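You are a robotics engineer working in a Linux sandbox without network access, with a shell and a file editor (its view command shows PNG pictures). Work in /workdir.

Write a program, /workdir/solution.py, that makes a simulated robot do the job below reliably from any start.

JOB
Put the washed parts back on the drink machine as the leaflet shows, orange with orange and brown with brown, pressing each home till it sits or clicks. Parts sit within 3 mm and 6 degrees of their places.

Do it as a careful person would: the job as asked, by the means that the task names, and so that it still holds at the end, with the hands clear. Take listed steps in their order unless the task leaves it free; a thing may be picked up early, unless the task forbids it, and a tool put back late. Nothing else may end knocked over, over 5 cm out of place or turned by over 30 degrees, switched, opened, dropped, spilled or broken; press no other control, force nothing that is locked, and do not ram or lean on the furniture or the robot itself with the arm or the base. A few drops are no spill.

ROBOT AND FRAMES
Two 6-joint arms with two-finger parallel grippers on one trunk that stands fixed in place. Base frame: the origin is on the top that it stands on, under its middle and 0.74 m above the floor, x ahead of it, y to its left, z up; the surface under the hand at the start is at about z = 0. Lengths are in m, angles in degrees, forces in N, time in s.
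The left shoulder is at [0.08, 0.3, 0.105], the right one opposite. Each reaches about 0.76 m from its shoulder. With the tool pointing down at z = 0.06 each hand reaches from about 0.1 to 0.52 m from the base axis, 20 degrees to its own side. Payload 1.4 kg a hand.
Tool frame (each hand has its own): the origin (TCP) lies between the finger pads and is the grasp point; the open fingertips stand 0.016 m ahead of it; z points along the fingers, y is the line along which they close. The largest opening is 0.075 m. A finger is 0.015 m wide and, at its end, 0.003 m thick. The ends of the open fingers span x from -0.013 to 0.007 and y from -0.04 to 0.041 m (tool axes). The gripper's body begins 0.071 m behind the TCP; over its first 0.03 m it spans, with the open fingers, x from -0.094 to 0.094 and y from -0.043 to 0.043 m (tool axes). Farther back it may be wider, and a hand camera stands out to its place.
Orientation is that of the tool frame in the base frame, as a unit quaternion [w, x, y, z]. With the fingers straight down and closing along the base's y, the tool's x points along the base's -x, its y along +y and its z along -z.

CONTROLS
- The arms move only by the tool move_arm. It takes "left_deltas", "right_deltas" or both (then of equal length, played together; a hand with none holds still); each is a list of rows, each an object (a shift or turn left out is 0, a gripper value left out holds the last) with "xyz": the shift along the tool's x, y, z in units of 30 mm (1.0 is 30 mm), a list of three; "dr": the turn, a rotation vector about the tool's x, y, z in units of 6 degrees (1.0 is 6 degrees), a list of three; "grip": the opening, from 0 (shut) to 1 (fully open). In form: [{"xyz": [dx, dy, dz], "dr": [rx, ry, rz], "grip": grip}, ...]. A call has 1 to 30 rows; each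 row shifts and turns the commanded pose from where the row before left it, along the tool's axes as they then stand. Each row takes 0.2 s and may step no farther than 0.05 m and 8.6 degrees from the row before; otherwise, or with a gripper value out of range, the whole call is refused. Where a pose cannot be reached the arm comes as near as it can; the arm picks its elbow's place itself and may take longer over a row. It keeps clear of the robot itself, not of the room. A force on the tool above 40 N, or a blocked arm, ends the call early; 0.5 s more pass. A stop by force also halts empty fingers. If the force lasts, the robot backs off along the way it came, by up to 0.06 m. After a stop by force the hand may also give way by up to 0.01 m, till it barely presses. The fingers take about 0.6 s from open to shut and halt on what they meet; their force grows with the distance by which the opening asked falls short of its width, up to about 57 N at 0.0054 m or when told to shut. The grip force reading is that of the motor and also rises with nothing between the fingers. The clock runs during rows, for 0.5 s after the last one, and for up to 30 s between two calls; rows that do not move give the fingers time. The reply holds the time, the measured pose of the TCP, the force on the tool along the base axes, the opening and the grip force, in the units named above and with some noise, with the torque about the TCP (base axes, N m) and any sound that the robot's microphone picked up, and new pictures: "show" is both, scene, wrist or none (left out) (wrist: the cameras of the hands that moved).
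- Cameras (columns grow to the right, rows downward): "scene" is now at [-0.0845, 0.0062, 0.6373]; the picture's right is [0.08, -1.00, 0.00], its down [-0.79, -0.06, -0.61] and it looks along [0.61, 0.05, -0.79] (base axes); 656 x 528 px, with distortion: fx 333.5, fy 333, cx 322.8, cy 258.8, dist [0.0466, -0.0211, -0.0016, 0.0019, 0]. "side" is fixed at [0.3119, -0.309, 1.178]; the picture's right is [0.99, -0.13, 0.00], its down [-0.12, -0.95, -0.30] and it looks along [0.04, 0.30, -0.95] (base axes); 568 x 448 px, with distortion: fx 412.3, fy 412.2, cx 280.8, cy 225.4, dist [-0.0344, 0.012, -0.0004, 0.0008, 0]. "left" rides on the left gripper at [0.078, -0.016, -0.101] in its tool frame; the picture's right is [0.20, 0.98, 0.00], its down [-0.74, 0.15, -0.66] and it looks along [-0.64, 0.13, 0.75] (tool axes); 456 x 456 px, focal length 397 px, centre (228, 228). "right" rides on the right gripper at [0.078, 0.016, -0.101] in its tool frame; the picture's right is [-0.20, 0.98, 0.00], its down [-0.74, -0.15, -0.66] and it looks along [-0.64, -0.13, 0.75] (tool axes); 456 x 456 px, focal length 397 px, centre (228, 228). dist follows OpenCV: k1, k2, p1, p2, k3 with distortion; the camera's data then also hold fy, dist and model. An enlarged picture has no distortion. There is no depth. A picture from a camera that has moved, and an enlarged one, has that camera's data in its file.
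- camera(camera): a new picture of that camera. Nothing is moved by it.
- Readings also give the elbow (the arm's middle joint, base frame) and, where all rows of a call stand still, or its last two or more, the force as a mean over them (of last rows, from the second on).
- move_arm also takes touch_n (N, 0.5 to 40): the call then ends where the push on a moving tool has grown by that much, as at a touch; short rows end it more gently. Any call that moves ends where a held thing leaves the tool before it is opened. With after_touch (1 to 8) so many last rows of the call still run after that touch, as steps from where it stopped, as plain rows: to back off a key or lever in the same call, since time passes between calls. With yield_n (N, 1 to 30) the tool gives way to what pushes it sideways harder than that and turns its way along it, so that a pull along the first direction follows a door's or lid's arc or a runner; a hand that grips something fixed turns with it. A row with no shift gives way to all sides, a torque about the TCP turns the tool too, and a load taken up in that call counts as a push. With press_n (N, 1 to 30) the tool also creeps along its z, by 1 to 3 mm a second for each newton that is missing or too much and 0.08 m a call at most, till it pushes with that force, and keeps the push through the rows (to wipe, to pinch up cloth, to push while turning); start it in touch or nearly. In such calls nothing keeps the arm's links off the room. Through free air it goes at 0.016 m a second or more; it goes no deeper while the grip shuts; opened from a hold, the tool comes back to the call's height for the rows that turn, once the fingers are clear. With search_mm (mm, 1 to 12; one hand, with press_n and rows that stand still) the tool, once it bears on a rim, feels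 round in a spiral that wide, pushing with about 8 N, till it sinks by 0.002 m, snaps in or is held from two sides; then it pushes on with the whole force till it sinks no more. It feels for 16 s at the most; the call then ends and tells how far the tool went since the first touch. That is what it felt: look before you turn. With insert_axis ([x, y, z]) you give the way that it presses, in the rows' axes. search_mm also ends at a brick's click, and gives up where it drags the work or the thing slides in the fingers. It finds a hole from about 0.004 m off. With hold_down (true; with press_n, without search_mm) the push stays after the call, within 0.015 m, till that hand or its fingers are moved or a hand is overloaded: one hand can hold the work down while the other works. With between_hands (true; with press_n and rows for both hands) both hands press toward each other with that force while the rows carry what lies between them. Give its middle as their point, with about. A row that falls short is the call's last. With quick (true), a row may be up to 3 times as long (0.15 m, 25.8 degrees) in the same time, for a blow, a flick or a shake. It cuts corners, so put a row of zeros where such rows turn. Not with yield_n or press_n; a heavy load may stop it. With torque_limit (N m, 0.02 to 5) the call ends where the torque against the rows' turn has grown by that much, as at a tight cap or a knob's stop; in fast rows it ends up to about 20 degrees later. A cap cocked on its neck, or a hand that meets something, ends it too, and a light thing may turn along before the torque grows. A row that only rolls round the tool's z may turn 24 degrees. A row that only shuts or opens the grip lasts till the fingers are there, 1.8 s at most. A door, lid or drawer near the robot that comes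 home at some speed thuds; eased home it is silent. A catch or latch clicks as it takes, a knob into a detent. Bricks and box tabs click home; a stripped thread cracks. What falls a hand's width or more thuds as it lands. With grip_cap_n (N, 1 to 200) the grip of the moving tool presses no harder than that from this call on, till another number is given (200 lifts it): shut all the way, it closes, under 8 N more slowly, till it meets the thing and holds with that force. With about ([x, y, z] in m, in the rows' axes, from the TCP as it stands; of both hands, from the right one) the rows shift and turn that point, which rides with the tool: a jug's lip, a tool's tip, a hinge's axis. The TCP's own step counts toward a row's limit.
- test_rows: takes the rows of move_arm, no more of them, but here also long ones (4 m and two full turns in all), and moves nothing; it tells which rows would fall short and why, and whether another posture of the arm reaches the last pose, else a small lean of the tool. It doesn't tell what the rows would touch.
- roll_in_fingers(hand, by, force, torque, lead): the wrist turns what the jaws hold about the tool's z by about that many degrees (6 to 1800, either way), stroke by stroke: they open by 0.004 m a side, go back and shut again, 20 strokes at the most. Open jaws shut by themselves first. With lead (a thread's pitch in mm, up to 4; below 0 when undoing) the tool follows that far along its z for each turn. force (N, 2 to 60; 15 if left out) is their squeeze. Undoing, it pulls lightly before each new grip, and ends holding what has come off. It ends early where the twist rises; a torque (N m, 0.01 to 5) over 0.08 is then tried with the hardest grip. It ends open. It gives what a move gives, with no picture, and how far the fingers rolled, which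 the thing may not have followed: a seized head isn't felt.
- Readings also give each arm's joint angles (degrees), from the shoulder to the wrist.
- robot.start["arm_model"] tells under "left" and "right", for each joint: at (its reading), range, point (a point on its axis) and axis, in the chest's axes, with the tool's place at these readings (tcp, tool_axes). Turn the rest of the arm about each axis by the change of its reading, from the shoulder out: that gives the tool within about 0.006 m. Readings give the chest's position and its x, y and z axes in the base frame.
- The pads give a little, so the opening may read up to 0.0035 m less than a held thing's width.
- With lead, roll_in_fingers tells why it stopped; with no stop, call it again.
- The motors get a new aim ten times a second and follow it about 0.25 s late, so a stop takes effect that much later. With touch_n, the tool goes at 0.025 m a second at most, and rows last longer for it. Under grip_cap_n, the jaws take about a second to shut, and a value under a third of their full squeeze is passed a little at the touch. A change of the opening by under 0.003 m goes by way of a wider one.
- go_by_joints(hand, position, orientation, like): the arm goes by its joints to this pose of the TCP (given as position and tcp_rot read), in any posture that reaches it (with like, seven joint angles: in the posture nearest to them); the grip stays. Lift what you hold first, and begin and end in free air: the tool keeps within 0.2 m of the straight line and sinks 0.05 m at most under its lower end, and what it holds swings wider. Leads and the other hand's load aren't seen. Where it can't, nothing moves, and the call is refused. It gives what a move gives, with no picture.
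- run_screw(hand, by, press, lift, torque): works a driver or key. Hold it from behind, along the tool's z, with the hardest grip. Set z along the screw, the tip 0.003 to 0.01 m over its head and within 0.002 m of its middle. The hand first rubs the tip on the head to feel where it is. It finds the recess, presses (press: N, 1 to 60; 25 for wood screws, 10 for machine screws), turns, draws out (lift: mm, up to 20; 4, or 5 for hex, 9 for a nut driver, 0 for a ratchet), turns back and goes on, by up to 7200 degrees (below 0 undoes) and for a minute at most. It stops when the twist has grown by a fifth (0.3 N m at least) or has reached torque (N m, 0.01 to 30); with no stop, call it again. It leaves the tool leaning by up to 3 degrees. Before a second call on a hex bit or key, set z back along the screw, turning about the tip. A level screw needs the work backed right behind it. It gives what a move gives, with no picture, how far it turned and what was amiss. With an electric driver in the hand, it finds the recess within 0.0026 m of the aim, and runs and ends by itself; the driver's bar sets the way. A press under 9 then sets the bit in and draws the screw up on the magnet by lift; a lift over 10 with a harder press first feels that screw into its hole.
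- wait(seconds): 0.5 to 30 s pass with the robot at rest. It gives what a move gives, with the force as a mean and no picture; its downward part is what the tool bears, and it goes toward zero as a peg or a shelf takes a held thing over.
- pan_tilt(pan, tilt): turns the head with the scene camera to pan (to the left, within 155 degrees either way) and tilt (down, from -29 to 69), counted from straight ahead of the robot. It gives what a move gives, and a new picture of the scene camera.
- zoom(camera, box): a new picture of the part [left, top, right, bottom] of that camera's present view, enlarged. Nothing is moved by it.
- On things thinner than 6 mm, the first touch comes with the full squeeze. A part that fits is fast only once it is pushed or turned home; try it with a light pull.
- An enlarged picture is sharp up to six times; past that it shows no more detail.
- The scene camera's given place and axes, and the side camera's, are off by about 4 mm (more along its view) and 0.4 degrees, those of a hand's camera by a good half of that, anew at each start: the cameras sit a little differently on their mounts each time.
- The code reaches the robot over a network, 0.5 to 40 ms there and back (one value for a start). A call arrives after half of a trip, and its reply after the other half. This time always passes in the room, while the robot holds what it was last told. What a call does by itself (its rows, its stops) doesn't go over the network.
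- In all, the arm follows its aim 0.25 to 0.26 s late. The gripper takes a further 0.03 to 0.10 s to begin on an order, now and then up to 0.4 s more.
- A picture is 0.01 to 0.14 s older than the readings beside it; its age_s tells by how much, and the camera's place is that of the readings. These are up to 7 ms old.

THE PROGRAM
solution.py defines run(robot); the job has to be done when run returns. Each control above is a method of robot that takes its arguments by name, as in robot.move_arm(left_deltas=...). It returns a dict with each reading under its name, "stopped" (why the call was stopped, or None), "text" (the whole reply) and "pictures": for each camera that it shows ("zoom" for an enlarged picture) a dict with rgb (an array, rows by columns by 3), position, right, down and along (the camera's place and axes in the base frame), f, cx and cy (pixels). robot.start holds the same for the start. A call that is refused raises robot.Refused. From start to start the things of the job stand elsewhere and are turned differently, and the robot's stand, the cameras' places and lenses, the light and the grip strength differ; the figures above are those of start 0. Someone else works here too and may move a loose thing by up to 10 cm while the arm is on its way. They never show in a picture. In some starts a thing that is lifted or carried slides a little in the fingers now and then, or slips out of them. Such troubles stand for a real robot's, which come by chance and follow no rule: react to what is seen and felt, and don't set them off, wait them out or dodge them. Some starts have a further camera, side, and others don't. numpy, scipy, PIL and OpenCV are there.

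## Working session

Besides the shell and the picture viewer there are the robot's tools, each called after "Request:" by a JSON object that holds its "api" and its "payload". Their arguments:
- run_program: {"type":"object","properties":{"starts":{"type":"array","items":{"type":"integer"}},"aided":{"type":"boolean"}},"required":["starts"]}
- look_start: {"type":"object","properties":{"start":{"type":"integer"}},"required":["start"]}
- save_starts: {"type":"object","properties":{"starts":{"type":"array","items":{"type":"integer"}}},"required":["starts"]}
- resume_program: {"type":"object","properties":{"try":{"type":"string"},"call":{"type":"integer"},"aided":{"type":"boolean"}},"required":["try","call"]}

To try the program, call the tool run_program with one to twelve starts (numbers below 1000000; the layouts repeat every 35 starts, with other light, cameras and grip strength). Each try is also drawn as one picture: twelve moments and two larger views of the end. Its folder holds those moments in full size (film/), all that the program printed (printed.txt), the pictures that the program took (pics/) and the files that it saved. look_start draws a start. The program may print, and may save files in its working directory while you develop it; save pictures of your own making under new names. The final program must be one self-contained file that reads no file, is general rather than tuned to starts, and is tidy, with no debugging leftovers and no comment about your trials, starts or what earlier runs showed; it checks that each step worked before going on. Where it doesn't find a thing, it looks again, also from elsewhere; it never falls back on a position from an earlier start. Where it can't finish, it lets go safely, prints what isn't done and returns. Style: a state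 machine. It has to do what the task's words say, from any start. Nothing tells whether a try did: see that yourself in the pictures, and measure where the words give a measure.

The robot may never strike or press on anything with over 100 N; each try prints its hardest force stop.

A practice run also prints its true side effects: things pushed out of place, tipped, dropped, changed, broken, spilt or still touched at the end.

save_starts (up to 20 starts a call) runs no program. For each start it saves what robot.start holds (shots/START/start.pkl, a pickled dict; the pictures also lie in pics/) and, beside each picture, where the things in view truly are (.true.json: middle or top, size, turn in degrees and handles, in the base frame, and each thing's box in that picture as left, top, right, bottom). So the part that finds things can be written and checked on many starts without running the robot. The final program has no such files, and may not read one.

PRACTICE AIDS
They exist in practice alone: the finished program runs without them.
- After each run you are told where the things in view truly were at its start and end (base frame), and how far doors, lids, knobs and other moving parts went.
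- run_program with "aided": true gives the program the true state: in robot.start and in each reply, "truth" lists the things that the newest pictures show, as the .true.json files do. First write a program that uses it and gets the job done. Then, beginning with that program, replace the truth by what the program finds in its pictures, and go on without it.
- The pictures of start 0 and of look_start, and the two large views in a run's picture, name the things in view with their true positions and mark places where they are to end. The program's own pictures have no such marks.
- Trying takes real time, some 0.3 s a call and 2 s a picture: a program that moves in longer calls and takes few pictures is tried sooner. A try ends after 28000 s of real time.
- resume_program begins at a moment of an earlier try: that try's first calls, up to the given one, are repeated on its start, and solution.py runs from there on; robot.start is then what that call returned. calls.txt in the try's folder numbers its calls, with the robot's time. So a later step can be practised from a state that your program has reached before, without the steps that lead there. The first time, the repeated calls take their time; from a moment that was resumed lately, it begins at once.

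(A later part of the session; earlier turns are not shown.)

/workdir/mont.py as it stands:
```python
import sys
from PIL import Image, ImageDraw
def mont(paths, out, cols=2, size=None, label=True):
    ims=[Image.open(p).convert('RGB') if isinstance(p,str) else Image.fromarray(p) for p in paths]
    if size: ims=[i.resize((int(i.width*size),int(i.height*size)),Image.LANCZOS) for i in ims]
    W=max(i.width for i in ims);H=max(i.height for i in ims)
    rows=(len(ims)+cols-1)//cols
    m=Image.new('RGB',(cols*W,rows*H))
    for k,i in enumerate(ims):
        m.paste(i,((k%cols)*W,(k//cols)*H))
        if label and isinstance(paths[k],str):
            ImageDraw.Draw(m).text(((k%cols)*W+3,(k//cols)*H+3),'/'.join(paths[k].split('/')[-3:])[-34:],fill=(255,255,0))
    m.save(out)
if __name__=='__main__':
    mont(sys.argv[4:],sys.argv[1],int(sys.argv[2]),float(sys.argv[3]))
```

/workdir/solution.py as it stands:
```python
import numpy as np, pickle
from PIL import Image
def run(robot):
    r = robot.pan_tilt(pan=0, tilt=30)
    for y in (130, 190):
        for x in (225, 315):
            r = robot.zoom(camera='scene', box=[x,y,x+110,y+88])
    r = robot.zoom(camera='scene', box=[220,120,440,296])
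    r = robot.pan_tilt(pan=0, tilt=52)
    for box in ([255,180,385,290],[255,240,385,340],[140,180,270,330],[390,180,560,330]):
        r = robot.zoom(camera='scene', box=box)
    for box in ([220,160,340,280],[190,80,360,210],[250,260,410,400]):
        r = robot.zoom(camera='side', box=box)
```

View /workdir/pics/a.png

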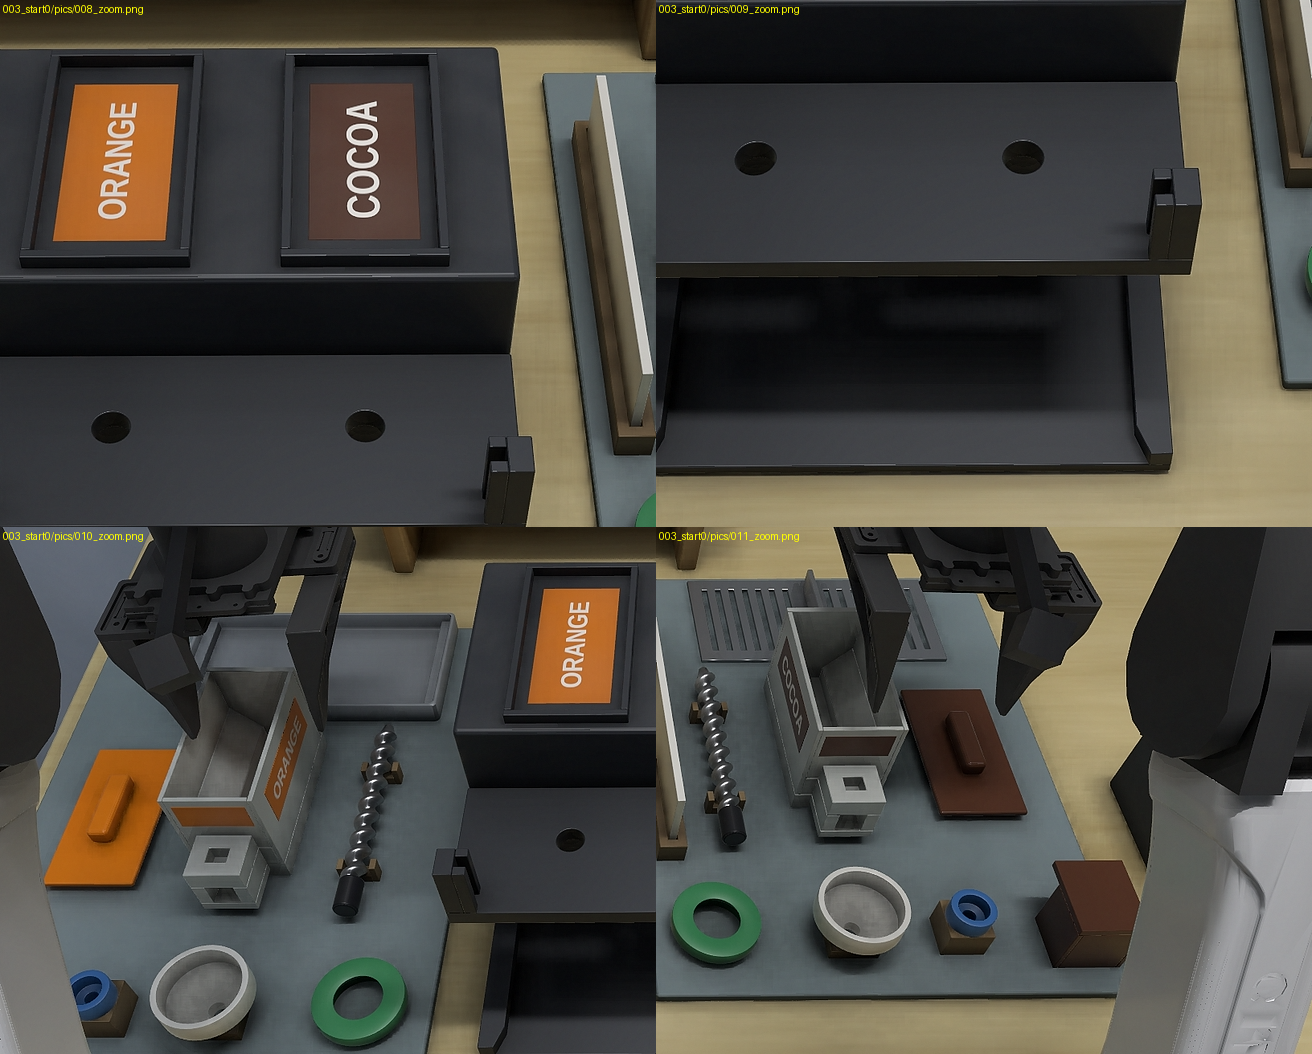

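View /workdir/pics/b.png

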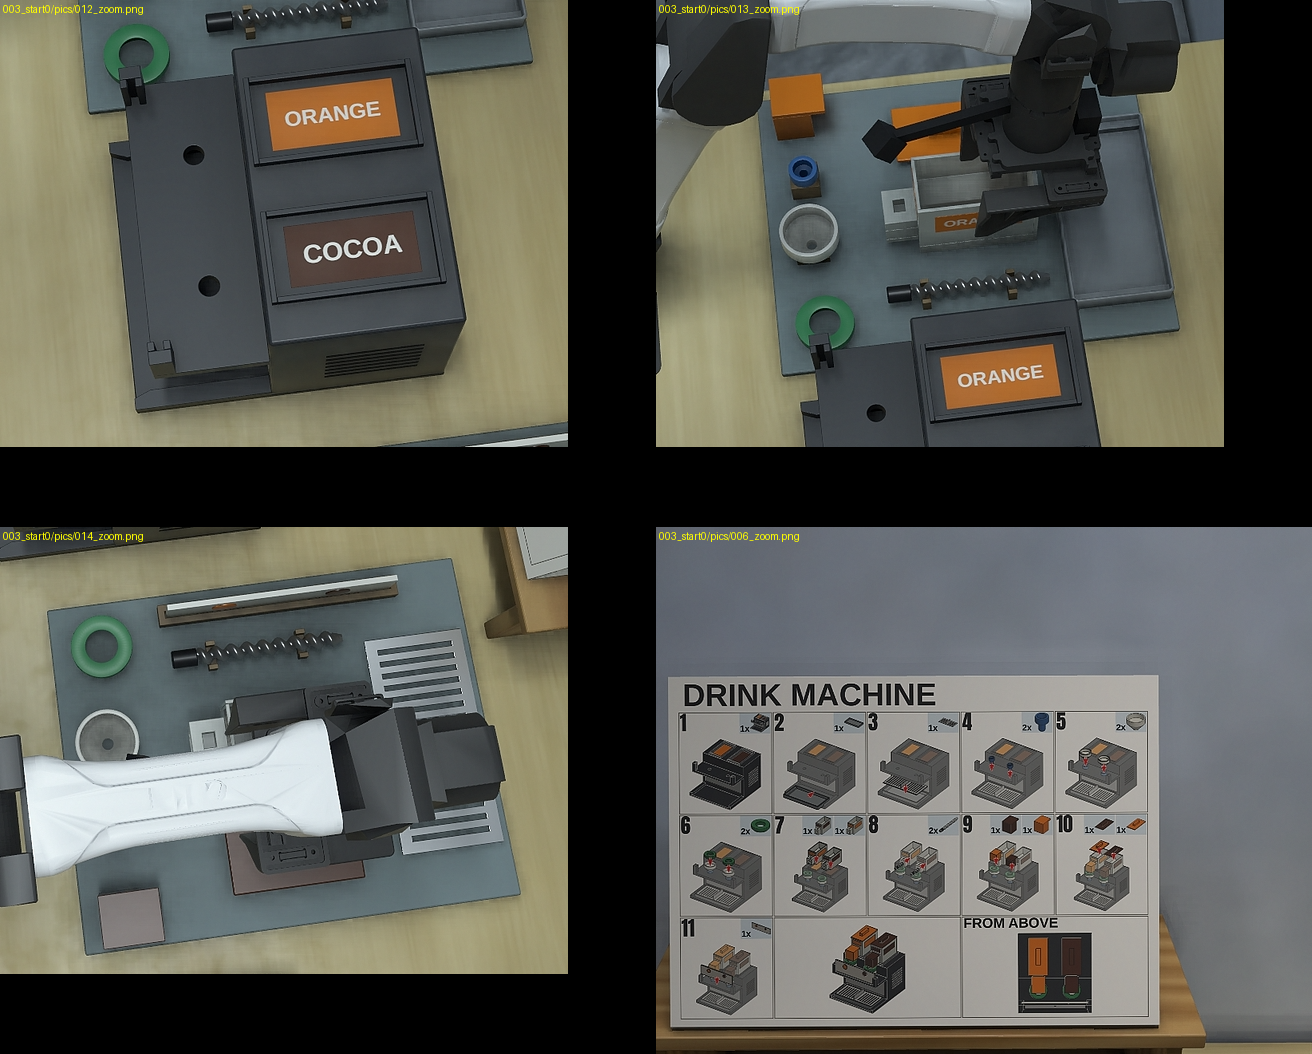

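```bash
cd /workdir; python3 mont.py pics/a.png 3 0.8 shots/{1,2,3,4,5,6,7,8,9}/pics/000_scene.png; python3 - <<'EOF'
import json,glob,pickle,numpy as np
for s in range(20):
    st=pickle.load(open(f'shots/{s}/start.pkl','rb'))
    T={}
    for f in glob.glob(f'shots/{s}/pics/*.true.json'):
        for t in json.load(open(f))['things']:
            T[(t['name'],tuple(t['centre']))]=t
    print(s, list(st['pictures']), st['pictures']['scene']['position'], round(st['pictures']['scene']['f']), st['pictures']['scene']['rgb'].shape, st['head pan, tilt'], st['left_position'], st['right_position'])
    if s<8:
      for k in sorted(T): print('     ',k,T[k]['yaw'],T[k]['size'])
EOF
```

```text
0 ['scene', 'right', 'left', 'side'] [-0.0845  0.0062  0.6373] 334 (528, 656, 3) [4.7, 52.2] [0.3981, 0.2928, 0.1084] [0.3991, -0.2933, 0.1217]
      ('auger', (0.385, 0.242, 0.023)) -90.0 [0.016, 0.151, 0.016]
      ('auger', (0.437, -0.18, 0.023)) -90.0 [0.016, 0.151, 0.016]
      ('canister lid', (0.391, 0.412, 0.019)) -90.0 [0.058, 0.112, 0.021]
      ('cocoa canister', (0.438, -0.253, 0.048)) -90.0 [0.056, 0.14, 0.08]
      ('drip grille', (0.578, -0.274, 0.019)) -90.0 [0.182, 0.087, 0.021]
      ('drip pan', (0.526, 0.306, 0.017)) -90.0 [0.19, 0.095, 0.018]
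      ('front panel', (0.462, -0.139, 0.036)) 0.0 [0.2, 0.005, 0.055]
      ('mixing funnel', (0.246, 0.306, 0.028)) -90.0 [0.054, 0.054, 0.037]
      ('mixing funnel', (0.298, -0.243, 0.028)) -90.0 [0.054, 0.054, 0.037]
      ('orange canister', (0.386, 0.315, 0.048)) -90.0 [0.056, 0.14, 0.08]
      ('outlet nozzle', (0.246, 0.373, 0.025)) -90.0 [0.027, 0.026, 0.032]
      ('outlet nozzle', (0.298, -0.31, 0.025)) -90.0 [0.027, 0.026, 0.032]
      ('powder chute', (0.248, 0.446, 0.03)) -90.0 [0.041, 0.05, 0.043]
      ('powder chute', (0.3, -0.383, 0.03)) -90.0 [0.041, 0.05, 0.043]
      ('steam trap', (0.25, 0.223, 0.016)) -90.0 [0.054, 0.054, 0.015]
      ('steam trap', (0.302, -0.16, 0.016)) -90.0 [0.054, 0.054, 0.015]
1 ['scene', 'right', 'left', 'side'] [-0.0819  0.0039  0.6408] 308 (528, 656, 3) [2.8, 49.5] [0.3987, 0.2928, 0.1132] [0.3989, -0.2941, 0.1216]
      ('auger', (0.455, -0.163, 0.023)) -92.0 [0.016, 0.151, 0.016]
      ('auger', (0.455, 0.239, 0.023)) -89.0 [0.016, 0.151, 0.016]
      ('canister lid', (0.458, 0.41, 0.019)) -89.0 [0.058, 0.112, 0.021]
      ('cocoa canister', (0.453, -0.236, 0.048)) -92.0 [0.056, 0.14, 0.08]
      ('drip grille', (0.592, -0.262, 0.019)) -92.0 [0.182, 0.087, 0.021]
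      ('drip pan', (0.594, 0.306, 0.017)) -89.0 [0.19, 0.095, 0.018]
      ('front panel', (0.481, -0.124, 0.036)) -2.0 [0.2, 0.005, 0.055]
      ('mixing funnel', (0.313, -0.222, 0.028)) -92.0 [0.054, 0.054, 0.037]
      ('mixing funnel', (0.314, 0.301, 0.028)) -89.0 [0.054, 0.054, 0.037]
      ('orange canister', (0.454, 0.312, 0.048)) -89.0 [0.056, 0.14, 0.08]
      ('outlet nozzle', (0.311, -0.288, 0.025)) -92.0 [0.027, 0.026, 0.032]
      ('outlet nozzle', (0.313, 0.368, 0.025)) -89.0 [0.027, 0.026, 0.032]
      ('powder chute', (0.311, -0.362, 0.03)) -92.0 [0.041, 0.05, 0.043]
      ('powder chute', (0.314, 0.441, 0.03)) -89.0 [0.041, 0.05, 0.043]
      ('steam trap', (0.32, 0.218, 0.016)) -89.0 [0.054, 0.054, 0.015]
      ('steam trap', (0.321, -0.139, 0.016)) -92.0 [0.054, 0.054, 0.015]
2 ['scene', 'right', 'left', 'side'] [-0.0839  0.0016  0.6378] 335 (528, 656, 3) [1.2, 51.8] [0.3981, 0.2933, 0.1134] [0.3988, -0.2936, 0.1217]
      ('auger', (0.392, -0.173, 0.023)) -93.0 [0.016, 0.151, 0.016]
      ('auger', (0.402, 0.232, 0.023)) -88.0 [0.016, 0.151, 0.016]
      ('canister lid', (0.401, 0.402, 0.019)) -88.0 [0.058, 0.112, 0.021]
      ('cocoa canister', (0.389, -0.246, 0.048)) -93.0 [0.056, 0.14, 0.08]
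      ('drip grille', (0.528, -0.274, 0.019)) -93.0 [0.182, 0.087, 0.021]
      ('drip pan', (0.54, 0.301, 0.017)) -88.0 [0.19, 0.095, 0.018]
      ('front panel', (0.419, -0.134, 0.036)) -3.0 [0.2, 0.005, 0.055]
      ('mixing funnel', (0.249, -0.23, 0.028)) -93.0 [0.054, 0.054, 0.037]
      ('mixing funnel', (0.26, 0.291, 0.028)) -88.0 [0.054, 0.054, 0.037]
      ('orange canister', (0.399, 0.305, 0.048)) -88.0 [0.056, 0.14, 0.08]
      ('outlet nozzle', (0.246, -0.297, 0.025)) -93.0 [0.027, 0.026, 0.032]
      ('outlet nozzle', (0.258, 0.358, 0.025)) -88.0 [0.027, 0.026, 0.032]
      ('powder chute', (0.245, -0.37, 0.03)) -93.0 [0.041, 0.05, 0.043]
      ('powder chute', (0.257, 0.431, 0.03)) -88.0 [0.041, 0.05, 0.043]
      ('steam trap', (0.258, -0.147, 0.016)) -93.0 [0.054, 0.054, 0.015]
      ('steam trap', (0.267, 0.208, 0.016)) -88.0 [0.054, 0.054, 0.015]
3 ['scene', 'right', 'left', 'side'] [-0.0778  0.0028  0.6473] 268 (528, 656, 3) [2.0, 44.9] [0.3976, 0.2933, 0.1122] [0.3978, -0.2939, 0.121]
      ('auger', (0.4, 0.225, 0.023)) -90.0 [0.016, 0.151, 0.016]
      ('auger', (0.406, -0.179, 0.023)) -96.0 [0.016, 0.151, 0.016]
      ('canister lid', (0.405, 0.395, 0.019)) -90.0 [0.058, 0.112, 0.021]
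      ('cocoa canister', (0.398, -0.252, 0.048)) -96.0 [0.056, 0.14, 0.08]
      ('drip grille', (0.535, -0.289, 0.019)) -96.0 [0.182, 0.087, 0.021]
      ('drip pan', (0.54, 0.29, 0.017)) -90.0 [0.19, 0.095, 0.018]
      ('front panel', (0.435, -0.142, 0.036)) -6.0 [0.2, 0.005, 0.055]
      ('mixing funnel', (0.26, -0.227, 0.028)) -96.0 [0.054, 0.054, 0.037]
      ('mixing funnel', (0.26, 0.288, 0.028)) -90.0 [0.054, 0.054, 0.037]
      ('orange canister', (0.4, 0.298, 0.048)) -90.0 [0.056, 0.14, 0.08]
      ('outlet nozzle', (0.253, -0.294, 0.025)) -96.0 [0.027, 0.026, 0.032]
      ('outlet nozzle', (0.26, 0.355, 0.025)) -90.0 [0.027, 0.026, 0.032]
      ('powder chute', (0.247, -0.367, 0.03)) -96.0 [0.041, 0.05, 0.043]
      ('powder chute', (0.262, 0.428, 0.03)) -90.0 [0.041, 0.05, 0.043]
      ('steam trap', (0.265, 0.205, 0.016)) -90.0 [0.054, 0.054, 0.015]
      ('steam trap', (0.274, -0.145, 0.016)) -96.0 [0.054, 0.054, 0.015]
4 ['scene', 'right', 'left', 'side'] [-0.084   0.0045  0.6377] 307 (528, 656, 3) [3.4, 51.8] [0.3978, 0.2936, 0.1129] [0.3984, -0.2934, 0.1214]
      ('auger', (0.4, 0.225, 0.023)) -90.0 [0.016, 0.151, 0.016]
      ('auger', (0.432, -0.176, 0.023)) -88.0 [0.016, 0.151, 0.016]
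      ('canister lid', (0.405, 0.395, 0.019)) -90.0 [0.058, 0.112, 0.021]
      ('cocoa canister', (0.434, -0.249, 0.048)) -88.0 [0.056, 0.14, 0.08]
      ('drip grille', (0.575, -0.266, 0.019)) -88.0 [0.182, 0.087, 0.021]
      ('drip pan', (0.54, 0.29, 0.017)) -90.0 [0.19, 0.095, 0.018]
      ('front panel', (0.455, -0.135, 0.036)) 2.0 [0.2, 0.005, 0.055]
      ('mixing funnel', (0.26, 0.288, 0.028)) -90.0 [0.054, 0.054, 0.037]
      ('mixing funnel', (0.294, -0.243, 0.028)) -88.0 [0.054, 0.054, 0.037]
      ('orange canister', (0.4, 0.298, 0.048)) -90.0 [0.056, 0.14, 0.08]
      ('outlet nozzle', (0.26, 0.355, 0.025)) -90.0 [0.027, 0.026, 0.032]
      ('outlet nozzle', (0.296, -0.31, 0.025)) -88.0 [0.027, 0.026, 0.032]
      ('powder chute', (0.262, 0.428, 0.03)) -90.0 [0.041, 0.05, 0.043]
      ('powder chute', (0.301, -0.383, 0.03)) -88.0 [0.041, 0.05, 0.043]
      ('steam trap', (0.265, 0.205, 0.016)) -90.0 [0.054, 0.054, 0.015]
      ('steam trap', (0.296, -0.16, 0.016)) -88.0 [0.054, 0.054, 0.015]
5 ['scene', 'right', 'left', 'side'] [-0.0886  0.0079  0.6325] 269 (528, 656, 3) [6.3, 55.9] [0.3983, 0.2936, 0.1135] [0.3978, -0.294, 0.1212]
      ('auger', (0.362, 0.241, 0.023)) -89.0 [0.016, 0.151, 0.016]
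      ('auger', (0.42, -0.178, 0.023)) -83.0 [0.016, 0.151, 0.016]
      ('canister lid', (0.366, 0.411, 0.019)) -89.0 [0.058, 0.112, 0.021]
      ('cocoa canister', (0.429, -0.25, 0.048)) -83.0 [0.056, 0.14, 0.08]
      ('drip grille', (0.57, -0.255, 0.019)) -83.0 [0.182, 0.087, 0.021]
      ('drip pan', (0.502, 0.307, 0.017)) -89.0 [0.19, 0.095, 0.018]
      ('front panel', (0.44, -0.135, 0.036)) 7.0 [0.2, 0.005, 0.055]
      ('mixing funnel', (0.222, 0.303, 0.028)) -89.0 [0.054, 0.054, 0.037]
      ('mixing funnel', (0.289, -0.258, 0.028)) -83.0 [0.054, 0.054, 0.037]
      ('orange canister', (0.362, 0.314, 0.048)) -89.0 [0.056, 0.14, 0.08]
      ('outlet nozzle', (0.221, 0.37, 0.025)) -89.0 [0.027, 0.026, 0.032]
      ('outlet nozzle', (0.297, -0.324, 0.025)) -83.0 [0.027, 0.026, 0.032]
      ('powder chute', (0.222, 0.443, 0.03)) -89.0 [0.041, 0.05, 0.043]
      ('powder chute', (0.308, -0.396, 0.03)) -83.0 [0.041, 0.05, 0.043]
      ('steam trap', (0.228, 0.22, 0.016)) -89.0 [0.054, 0.054, 0.015]
      ('steam trap', (0.283, -0.175, 0.016)) -83.0 [0.054, 0.054, 0.015]
6 ['scene', 'right', 'left', 'side'] [-0.0777  0.0016  0.6472] 278 (528, 656, 3) [1.1, 45.0] [0.3983, 0.2928, 0.112] [0.3981, -0.293, 0.1207]
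      ('auger', (0.401, 0.234, 0.023)) -91.0 [0.016, 0.151, 0.016]
      ('auger', (0.425, -0.176, 0.023)) -94.0 [0.016, 0.151, 0.016]
      ('canister lid', (0.409, 0.404, 0.019)) -91.0 [0.058, 0.112, 0.021]
      ('cocoa canister', (0.42, -0.249, 0.048)) -94.0 [0.056, 0.14, 0.08]
      ('drip grille', (0.558, -0.28, 0.019)) -94.0 [0.182, 0.087, 0.021]
      ('drip pan', (0.542, 0.296, 0.017)) -91.0 [0.19, 0.095, 0.018]
      ('front panel', (0.452, -0.138, 0.036)) -4.0 [0.2, 0.005, 0.055]
      ('mixing funnel', (0.262, 0.3, 0.028)) -91.0 [0.054, 0.054, 0.037]
      ('mixing funnel', (0.281, -0.23, 0.028)) -94.0 [0.054, 0.054, 0.037]
      ('orange canister', (0.402, 0.307, 0.048)) -91.0 [0.056, 0.14, 0.08]
      ('outlet nozzle', (0.264, 0.367, 0.025)) -91.0 [0.027, 0.026, 0.032]
      ('outlet nozzle', (0.277, -0.297, 0.025)) -94.0 [0.027, 0.026, 0.032]
      ('powder chute', (0.267, 0.44, 0.03)) -91.0 [0.041, 0.05, 0.043]
      ('powder chute', (0.274, -0.37, 0.03)) -94.0 [0.041, 0.05, 0.043]
      ('steam trap', (0.265, 0.217, 0.016)) -91.0 [0.054, 0.054, 0.015]
      ('steam trap', (0.291, -0.148, 0.016)) -94.0 [0.054, 0.054, 0.015]
7 ['scene', 'right', 'left', 'side'] [-0.0829  0.0069  0.6396] 276 (528, 656, 3) [5.1, 50.5] [0.3981, 0.2927, 0.1139] [0.3972, -0.2934, 0.128]
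      ('auger', (0.397, 0.232, 0.023)) -88.0 [0.016, 0.151, 0.016]
      ('auger', (0.426, -0.176, 0.023)) -83.0 [0.016, 0.151, 0.016]
      ('canister lid', (0.396, 0.402, 0.019)) -88.0 [0.058, 0.112, 0.021]
      ('cocoa canister', (0.435, -0.248, 0.048)) -83.0 [0.056, 0.14, 0.08]
      ('drip grille', (0.577, -0.253, 0.019)) -83.0 [0.182, 0.087, 0.021]
      ('drip pan', (0.535, 0.302, 0.017)) -88.0 [0.19, 0.095, 0.018]
      ('front panel', (0.447, -0.133, 0.036)) 7.0 [0.2, 0.005, 0.055]
      ('mixing funnel', (0.255, 0.289, 0.028)) -88.0 [0.054, 0.054, 0.037]
      ('mixing funnel', (0.295, -0.255, 0.028)) -83.0 [0.054, 0.054, 0.037]
      ('orange canister', (0.394, 0.306, 0.048)) -87.0 [0.056, 0.14, 0.08]
      ('outlet nozzle', (0.253, 0.356, 0.025)) -88.0 [0.027, 0.026, 0.032]
      ('outlet nozzle', (0.303, -0.321, 0.025)) -83.0 [0.027, 0.026, 0.032]
      ('powder chute', (0.252, 0.429, 0.03)) -88.0 [0.041, 0.05, 0.043]
      ('powder chute', (0.314, -0.394, 0.03)) -83.0 [0.041, 0.05, 0.043]
      ('steam trap', (0.263, 0.207, 0.016)) -88.0 [0.054, 0.054, 0.015]
      ('steam trap', (0.29, -0.172, 0.016)) -83.0 [0.054, 0.054, 0.015]
8 ['scene', 'right', 'left', 'side'] [-0.0875  0.0025  0.6332] 280 (528, 656, 3) [2.0, 55.3] [0.3981, 0.2929, 0.1144] [0.3993, -0.2937, 0.1218]
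9 ['scene', 'right', 'left', 'side'] [-0.0862  0.0022  0.6349] 277 (528, 656, 3) [1.7, 54.0] [0.3976, 0.2939, 0.113] [0.3983, -0.2942, 0.1218]
10 ['scene', 'right', 'left', 'side'] [-0.0872  0.0026  0.6335] 269 (528, 656, 3) [2.1, 55.0] [0.399, 0.2939, 0.118] [0.3973, -0.2936, 0.1251]
11 ['scene', 'right', 'left', 'side'] [-0.0834  0.0027  0.6386] 334 (528, 656, 3) [2.1, 51.2] [0.3972, 0.294, 0.1126] [0.3988, -0.2944, 0.1212]
12 ['scene', 'right', 'left', 'side'] [-0.0917  0.0043  0.6286] 334 (528, 656, 3) [3.6, 59.0] [0.3967, 0.2931, 0.1139] [0.3994, -0.2933, 0.1217]
13 ['scene', 'right', 'left', 'side'] [-0.0877 -0.0126  0.6343] 322 (528, 656, 3) [-9.9, 54.4] [0.3972, 0.2929, 0.1124] [0.399, -0.2934, 0.1205]
14 ['scene', 'right', 'left', 'side'] [-0.0858  0.0067  0.6357] 336 (528, 656, 3) [5.1, 53.4] [0.3981, 0.2931, 0.1191] [0.3959, -0.2935, 0.1259]
15 ['scene', 'right', 'left', 'side'] [-0.085   0.0039  0.6365] 289 (528, 656, 3) [3.0, 52.8] [0.3989, 0.2931, 0.1159] [0.3991, -0.2943, 0.1218]
16 ['scene', 'right', 'left', 'side'] [-0.0853  0.0088  0.6366] 271 (528, 656, 3) [6.7, 52.7] [0.3977, 0.2935, 0.1144] [0.3984, -0.2932, 0.1224]
17 ['scene', 'right', 'left', 'side'] [-0.0935  0.0021  0.6267] 311 (528, 656, 3) [1.8, 60.6] [0.3969, 0.2935, 0.113] [0.3987, -0.2932, 0.1209]
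18 ['scene', 'right', 'left', 'side'] [-0.0791  0.0049  0.6451] 290 (528, 656, 3) [3.4, 46.4] [0.3983, 0.2923, 0.1151] [0.3975, -0.294, 0.1225]
19 ['scene', 'right', 'left', 'side'] [-0.0767  0.0047  0.6494] 297 (528, 656, 3) [3.2, 43.4] [0.3984, 0.2927, 0.1208] [0.3956, -0.294, 0.1269]
```

View /workdir/pics/a.png

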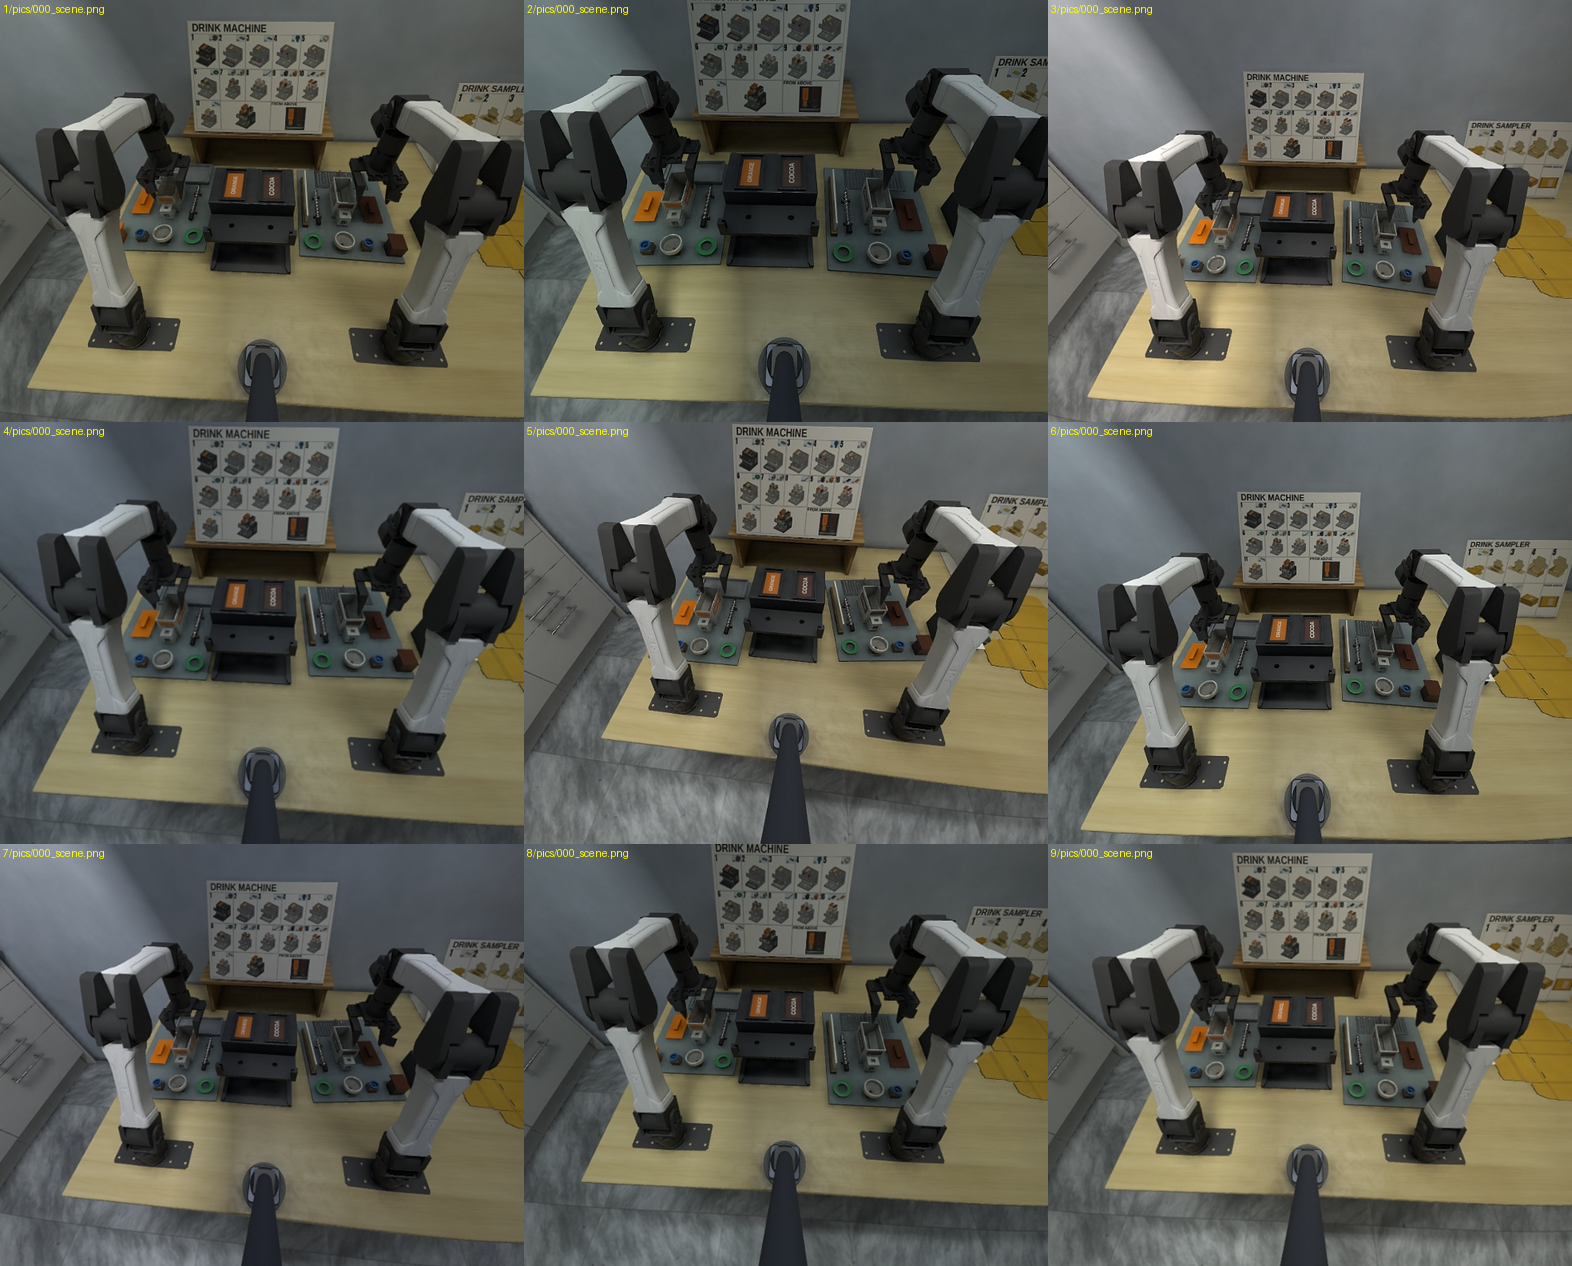

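```bash
cd /workdir; python3 - <<'EOF'
import json,glob,pickle,numpy as np
np.set_printoptions(precision=4,suppress=True,linewidth=200)
rel={}
for s in range(20):
    T={}
    for f in glob.glob(f'shots/{s}/pics/*.true.json'):
        j=json.load(open(f))
        if s==0: print(j.keys())
        for t in j['things']:
            T[(t['name'],'L' if t['centre'][1]>0 else 'R')]=t
    L=T[('orange canister','L')];R=T[('cocoa canister','R')]
    print(s,L['centre'],L['yaw'],R['centre'],R['yaw'],len(T), [k for k in T if k[0] not in ('auger','canister lid','cocoa canister','orange canister','drip grille','drip pan','front panel','mixing funnel','outlet nozzle','powder chute','steam trap')])
    for k,t in T.items():
        c=L if k[1]=='L' else R
        a=np.radians(T[('auger',k[1])]['yaw']+90)
        d=np.array(t['centre'])-np.array(c['centre'])
        rel.setdefault(k,[]).append([np.cos(a)*d[0]+np.sin(a)*d[1],-np.sin(a)*d[0]+np.cos(a)*d[1],t['centre'][2],t['yaw']-c['yaw']])
for k in sorted(rel):
    a=np.array(rel[k]); print(k,len(a),a.mean(0),a.std(0))
EOF
python3 mont.py pics/a.png 4 0.7 shots/{10,11,12,13,14,15,16,17}/pics/000_side.png shots/{10,13,17,19}/pics/000_scene.png
```

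```text
dict_keys(['time_s', 'things'])
dict_keys(['time_s', 'things'])
dict_keys(['time_s', 'things'])
dict_keys(['time_s', 'things'])
0 [0.386, 0.315, 0.048] -90.0 [0.438, -0.253, 0.048] -90.0 16 []
1 [0.454, 0.312, 0.048] -89.0 [0.453, -0.236, 0.048] -92.0 16 []
2 [0.399, 0.305, 0.048] -88.0 [0.389, -0.246, 0.048] -93.0 16 []
3 [0.4, 0.298, 0.048] -90.0 [0.398, -0.252, 0.048] -96.0 16 []
4 [0.4, 0.298, 0.048] -90.0 [0.434, -0.249, 0.048] -88.0 16 []
5 [0.362, 0.314, 0.048] -89.0 [0.429, -0.25, 0.048] -83.0 16 []
6 [0.402, 0.307, 0.048] -91.0 [0.42, -0.249, 0.048] -94.0 16 []
7 [0.394, 0.306, 0.048] -87.0 [0.435, -0.248, 0.048] -83.0 16 []
8 [0.423, 0.302, 0.048] -90.0 [0.345, -0.257, 0.048] -90.0 16 []
9 [0.399, 0.306, 0.048] -89.0 [0.351, -0.239, 0.048] -91.0 16 []
10 [0.431, 0.31, 0.048] -92.0 [0.331, -0.241, 0.048] -90.0 16 []
11 [0.4, 0.298, 0.048] -90.0 [0.419, -0.261, 0.048] -94.0 16 []
12 [0.416, 0.308, 0.048] -91.0 [0.42, -0.23, 0.048] -89.0 16 []
13 [0.4, 0.198, 0.048] -90.0 [0.364, -0.353, 0.048] -82.0 16 []
14 [0.359, 0.311, 0.048] -92.0 [0.382, -0.221, 0.048] -90.0 16 []
15 [0.37, 0.312, 0.048] -92.0 [0.389, -0.246, 0.048] -89.0 16 []
16 [0.389, 0.303, 0.048] -91.0 [0.434, -0.244, 0.048] -94.0 16 []
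17 [0.426, 0.309, 0.048] -93.0 [0.407, -0.259, 0.048] -92.0 16 []
18 [0.388, 0.307, 0.048] -89.0 [0.358, -0.235, 0.048] -89.0 16 []
19 [0.441, 0.307, 0.048] -90.0 [0.389, -0.248, 0.048] -91.0 16 []
('auger', 'L') 20 [ 0.0002 -0.0732  0.023  -0.05  ] [0.0007 0.0004 0.     0.2179]
('auger', 'R') 20 [-0.0001  0.0731  0.023   0.    ] [0.0005 0.0003 0.     0.    ]
('canister lid', 'L') 20 [ 0.0052  0.0969  0.019  -0.05  ] [0.0008 0.0005 0.     0.2179]
('cocoa canister', 'R') 20 [0.    0.    0.048 0.   ] [0. 0. 0. 0.]
('drip grille', 'R') 20 [ 0.1401 -0.0217  0.019   0.    ] [0.0004 0.0007 0.     0.    ]
('drip pan', 'L') 20 [ 0.1403 -0.0083  0.017  -0.05  ] [0.0007 0.0008 0.     0.2179]
('front panel', 'R') 20 [ 0.0249  0.1132  0.036  90.    ] [0.0005 0.0004 0.     0.    ]
('mixing funnel', 'L') 20 [-0.1397 -0.0101  0.028  -0.05  ] [0.0007 0.0011 0.     0.2179]
('mixing funnel', 'R') 20 [-0.1401  0.01    0.028   0.    ] [0.0004 0.0007 0.     0.    ]
('orange canister', 'L') 20 [0.    0.    0.048 0.   ] [0. 0. 0. 0.]
('outlet nozzle', 'L') 20 [-0.1397  0.0569  0.025  -0.05  ] [0.0008 0.0011 0.     0.2179]
('outlet nozzle', 'R') 20 [-0.14   -0.0569  0.025   0.    ] [0.0005 0.0008 0.     0.    ]
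('powder chute', 'L') 20 [-0.1378  0.1299  0.03   -0.05  ] [0.0009 0.001  0.     0.2179]
('powder chute', 'R') 20 [-0.1379 -0.1301  0.03    0.    ] [0.0008 0.0007 0.     0.    ]
('steam trap', 'L') 20 [-0.135  -0.0931  0.016  -0.05  ] [0.0007 0.001  0.     0.2179]
('steam trap', 'R') 20 [-0.1352  0.093   0.016   0.    ] [0.0004 0.0007 0.     0.    ]
```

View /workdir/pics/a.png

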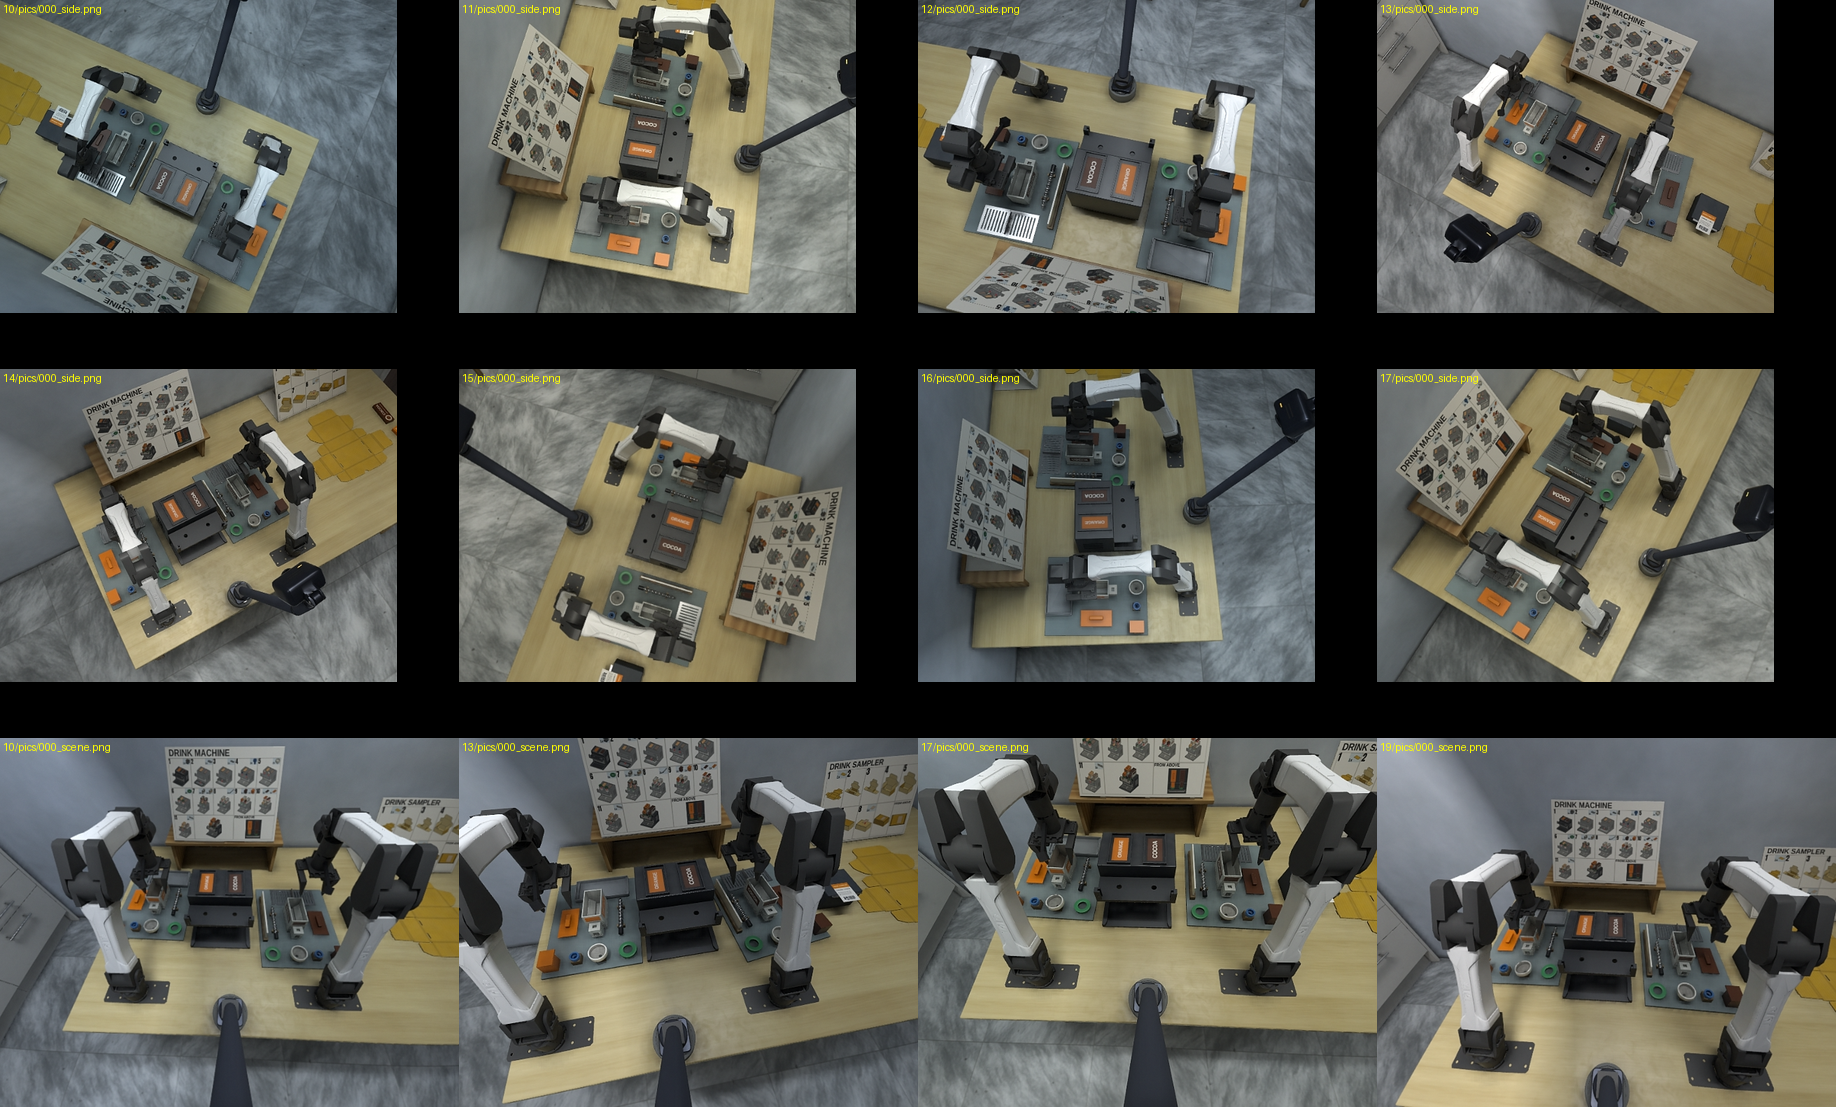

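```bash
cd /workdir; mkdir -p dev
cat > dev/base.py <<'EOF'
import numpy as np, pickle, os, time
from scipy.spatial.transform import Rotation as Rot
np.set_printoptions(precision=4,suppress=True,linewidth=200)
def quat(q): return Rot.from_quat([q[1],q[2],q[3],q[0]]).as_matrix()
def rv(v): return Rot.from_rotvec(v).as_matrix()
def lg(R): return Rot.from_matrix(R).as_rotvec()
DOWN=np.diag([-1.,1,-1])
def ori(yaw=0,pitch=0,roll=0):
    return rv([0,0,np.radians(yaw)])@rv([0,-np.radians(pitch),0])@DOWN@rv([0,0,np.radians(roll)])
LOG=[]
def keep(tag,r):
    d={k:v for k,v in r.items() if k!='pictures'}
    d['pictures']={c:dict(p) for c,p in r.get('pictures',{}).items()}
    d['tag']=tag; LOG.append(d); return r
def dump(): pickle.dump(LOG,open('log.pkl','wb'))
class Arm:
    def __init__(s,robot,side):
        s.robot=robot;s.side=side;s.r=robot.start;s.p,s.R=s.read()
    def read(s): return np.array(s.r[s.side+'_position']),quat(s.r[s.side+'_tcp_rot'])
    def rows(s,p,R,step=0.03,ang=7,grip=None):
        w=lg(s.R.T@R);n=int(max(1,np.ceil(np.linalg.norm(p-s.p)/step),np.ceil(np.degrees(np.linalg.norm(w))/ang)))
        out=[];d=(p-s.p)/n
        for i in range(n):
            Ri=s.R@rv(w*i/n)
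            out.append({'xyz':(Ri.T@d/0.03).tolist(),'dr':(np.degrees(w/n)/6).tolist()})
            if grip is not None: out[-1]['grip']=grip
        s.p,s.R=np.array(p,float),R
        return out
    def go(s,p,R=None,tag='',step=0.03,grip=None,still=0,**kw):
        rows=s.rows(np.array(p,float),s.R if R is None else R,step,grip=grip)+[{}]*still
        while rows:
            s.r=s.robot.move_arm(**{s.side+'_deltas':rows[:30]},**(kw if len(rows)<=30 else {}));rows=rows[30:]
        keep(tag,s.r);pp,RR=s.read()
        print(tag,s.side,'t',s.r['time'],'cmd',s.p,'err mm',np.round((pp-s.p)*1e3,1),'deg',np.round(np.degrees(lg(RR@s.R.T)),1),'F',s.r[s.side+'_force'],'q',s.r[s.side+'_joint angles'],s.r['stopped'])
        return s.r
EOF
cat dev/base.py > solution.py; cat >> solution.py <<'EOF'
def run(robot):
    print(os.cpu_count())
    L=Arm(robot,'left');R=Arm(robot,'right')
    for i in range(3): L.go(L.p,tag='still')
    print(L.r['text'])
    L.go(L.p+[0,0,.06],tag='up')
    R.go(R.p+[0,0,.06],tag='up')
    for i in range(2): L.go(L.p,tag='still')
    for ax in range(3):
        for sg in (1,-1):
            for i in range(6):
                L.go(L.p+np.eye(3)[ax]*0.002*sg,tag=f'ax{ax}')
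    for z in (0.2,0.25,0.3):
        L.go([0.35,0.1,z] if z>0.2 else [0.35,0.3,z],ori(),tag='down')
    print(L.r['text'])
    L.go([0.35,0.1,0.3],ori(0,40),tag='p40',show='both')
    L.go([0.35,0.1,0.26],ori(0,40),tag='p40',show='wrist')
    print(robot.test_rows(left_deltas=[{'xyz':[0,0,20]}])['text'])
    dump()
EOF
```

```text
(no output)
```

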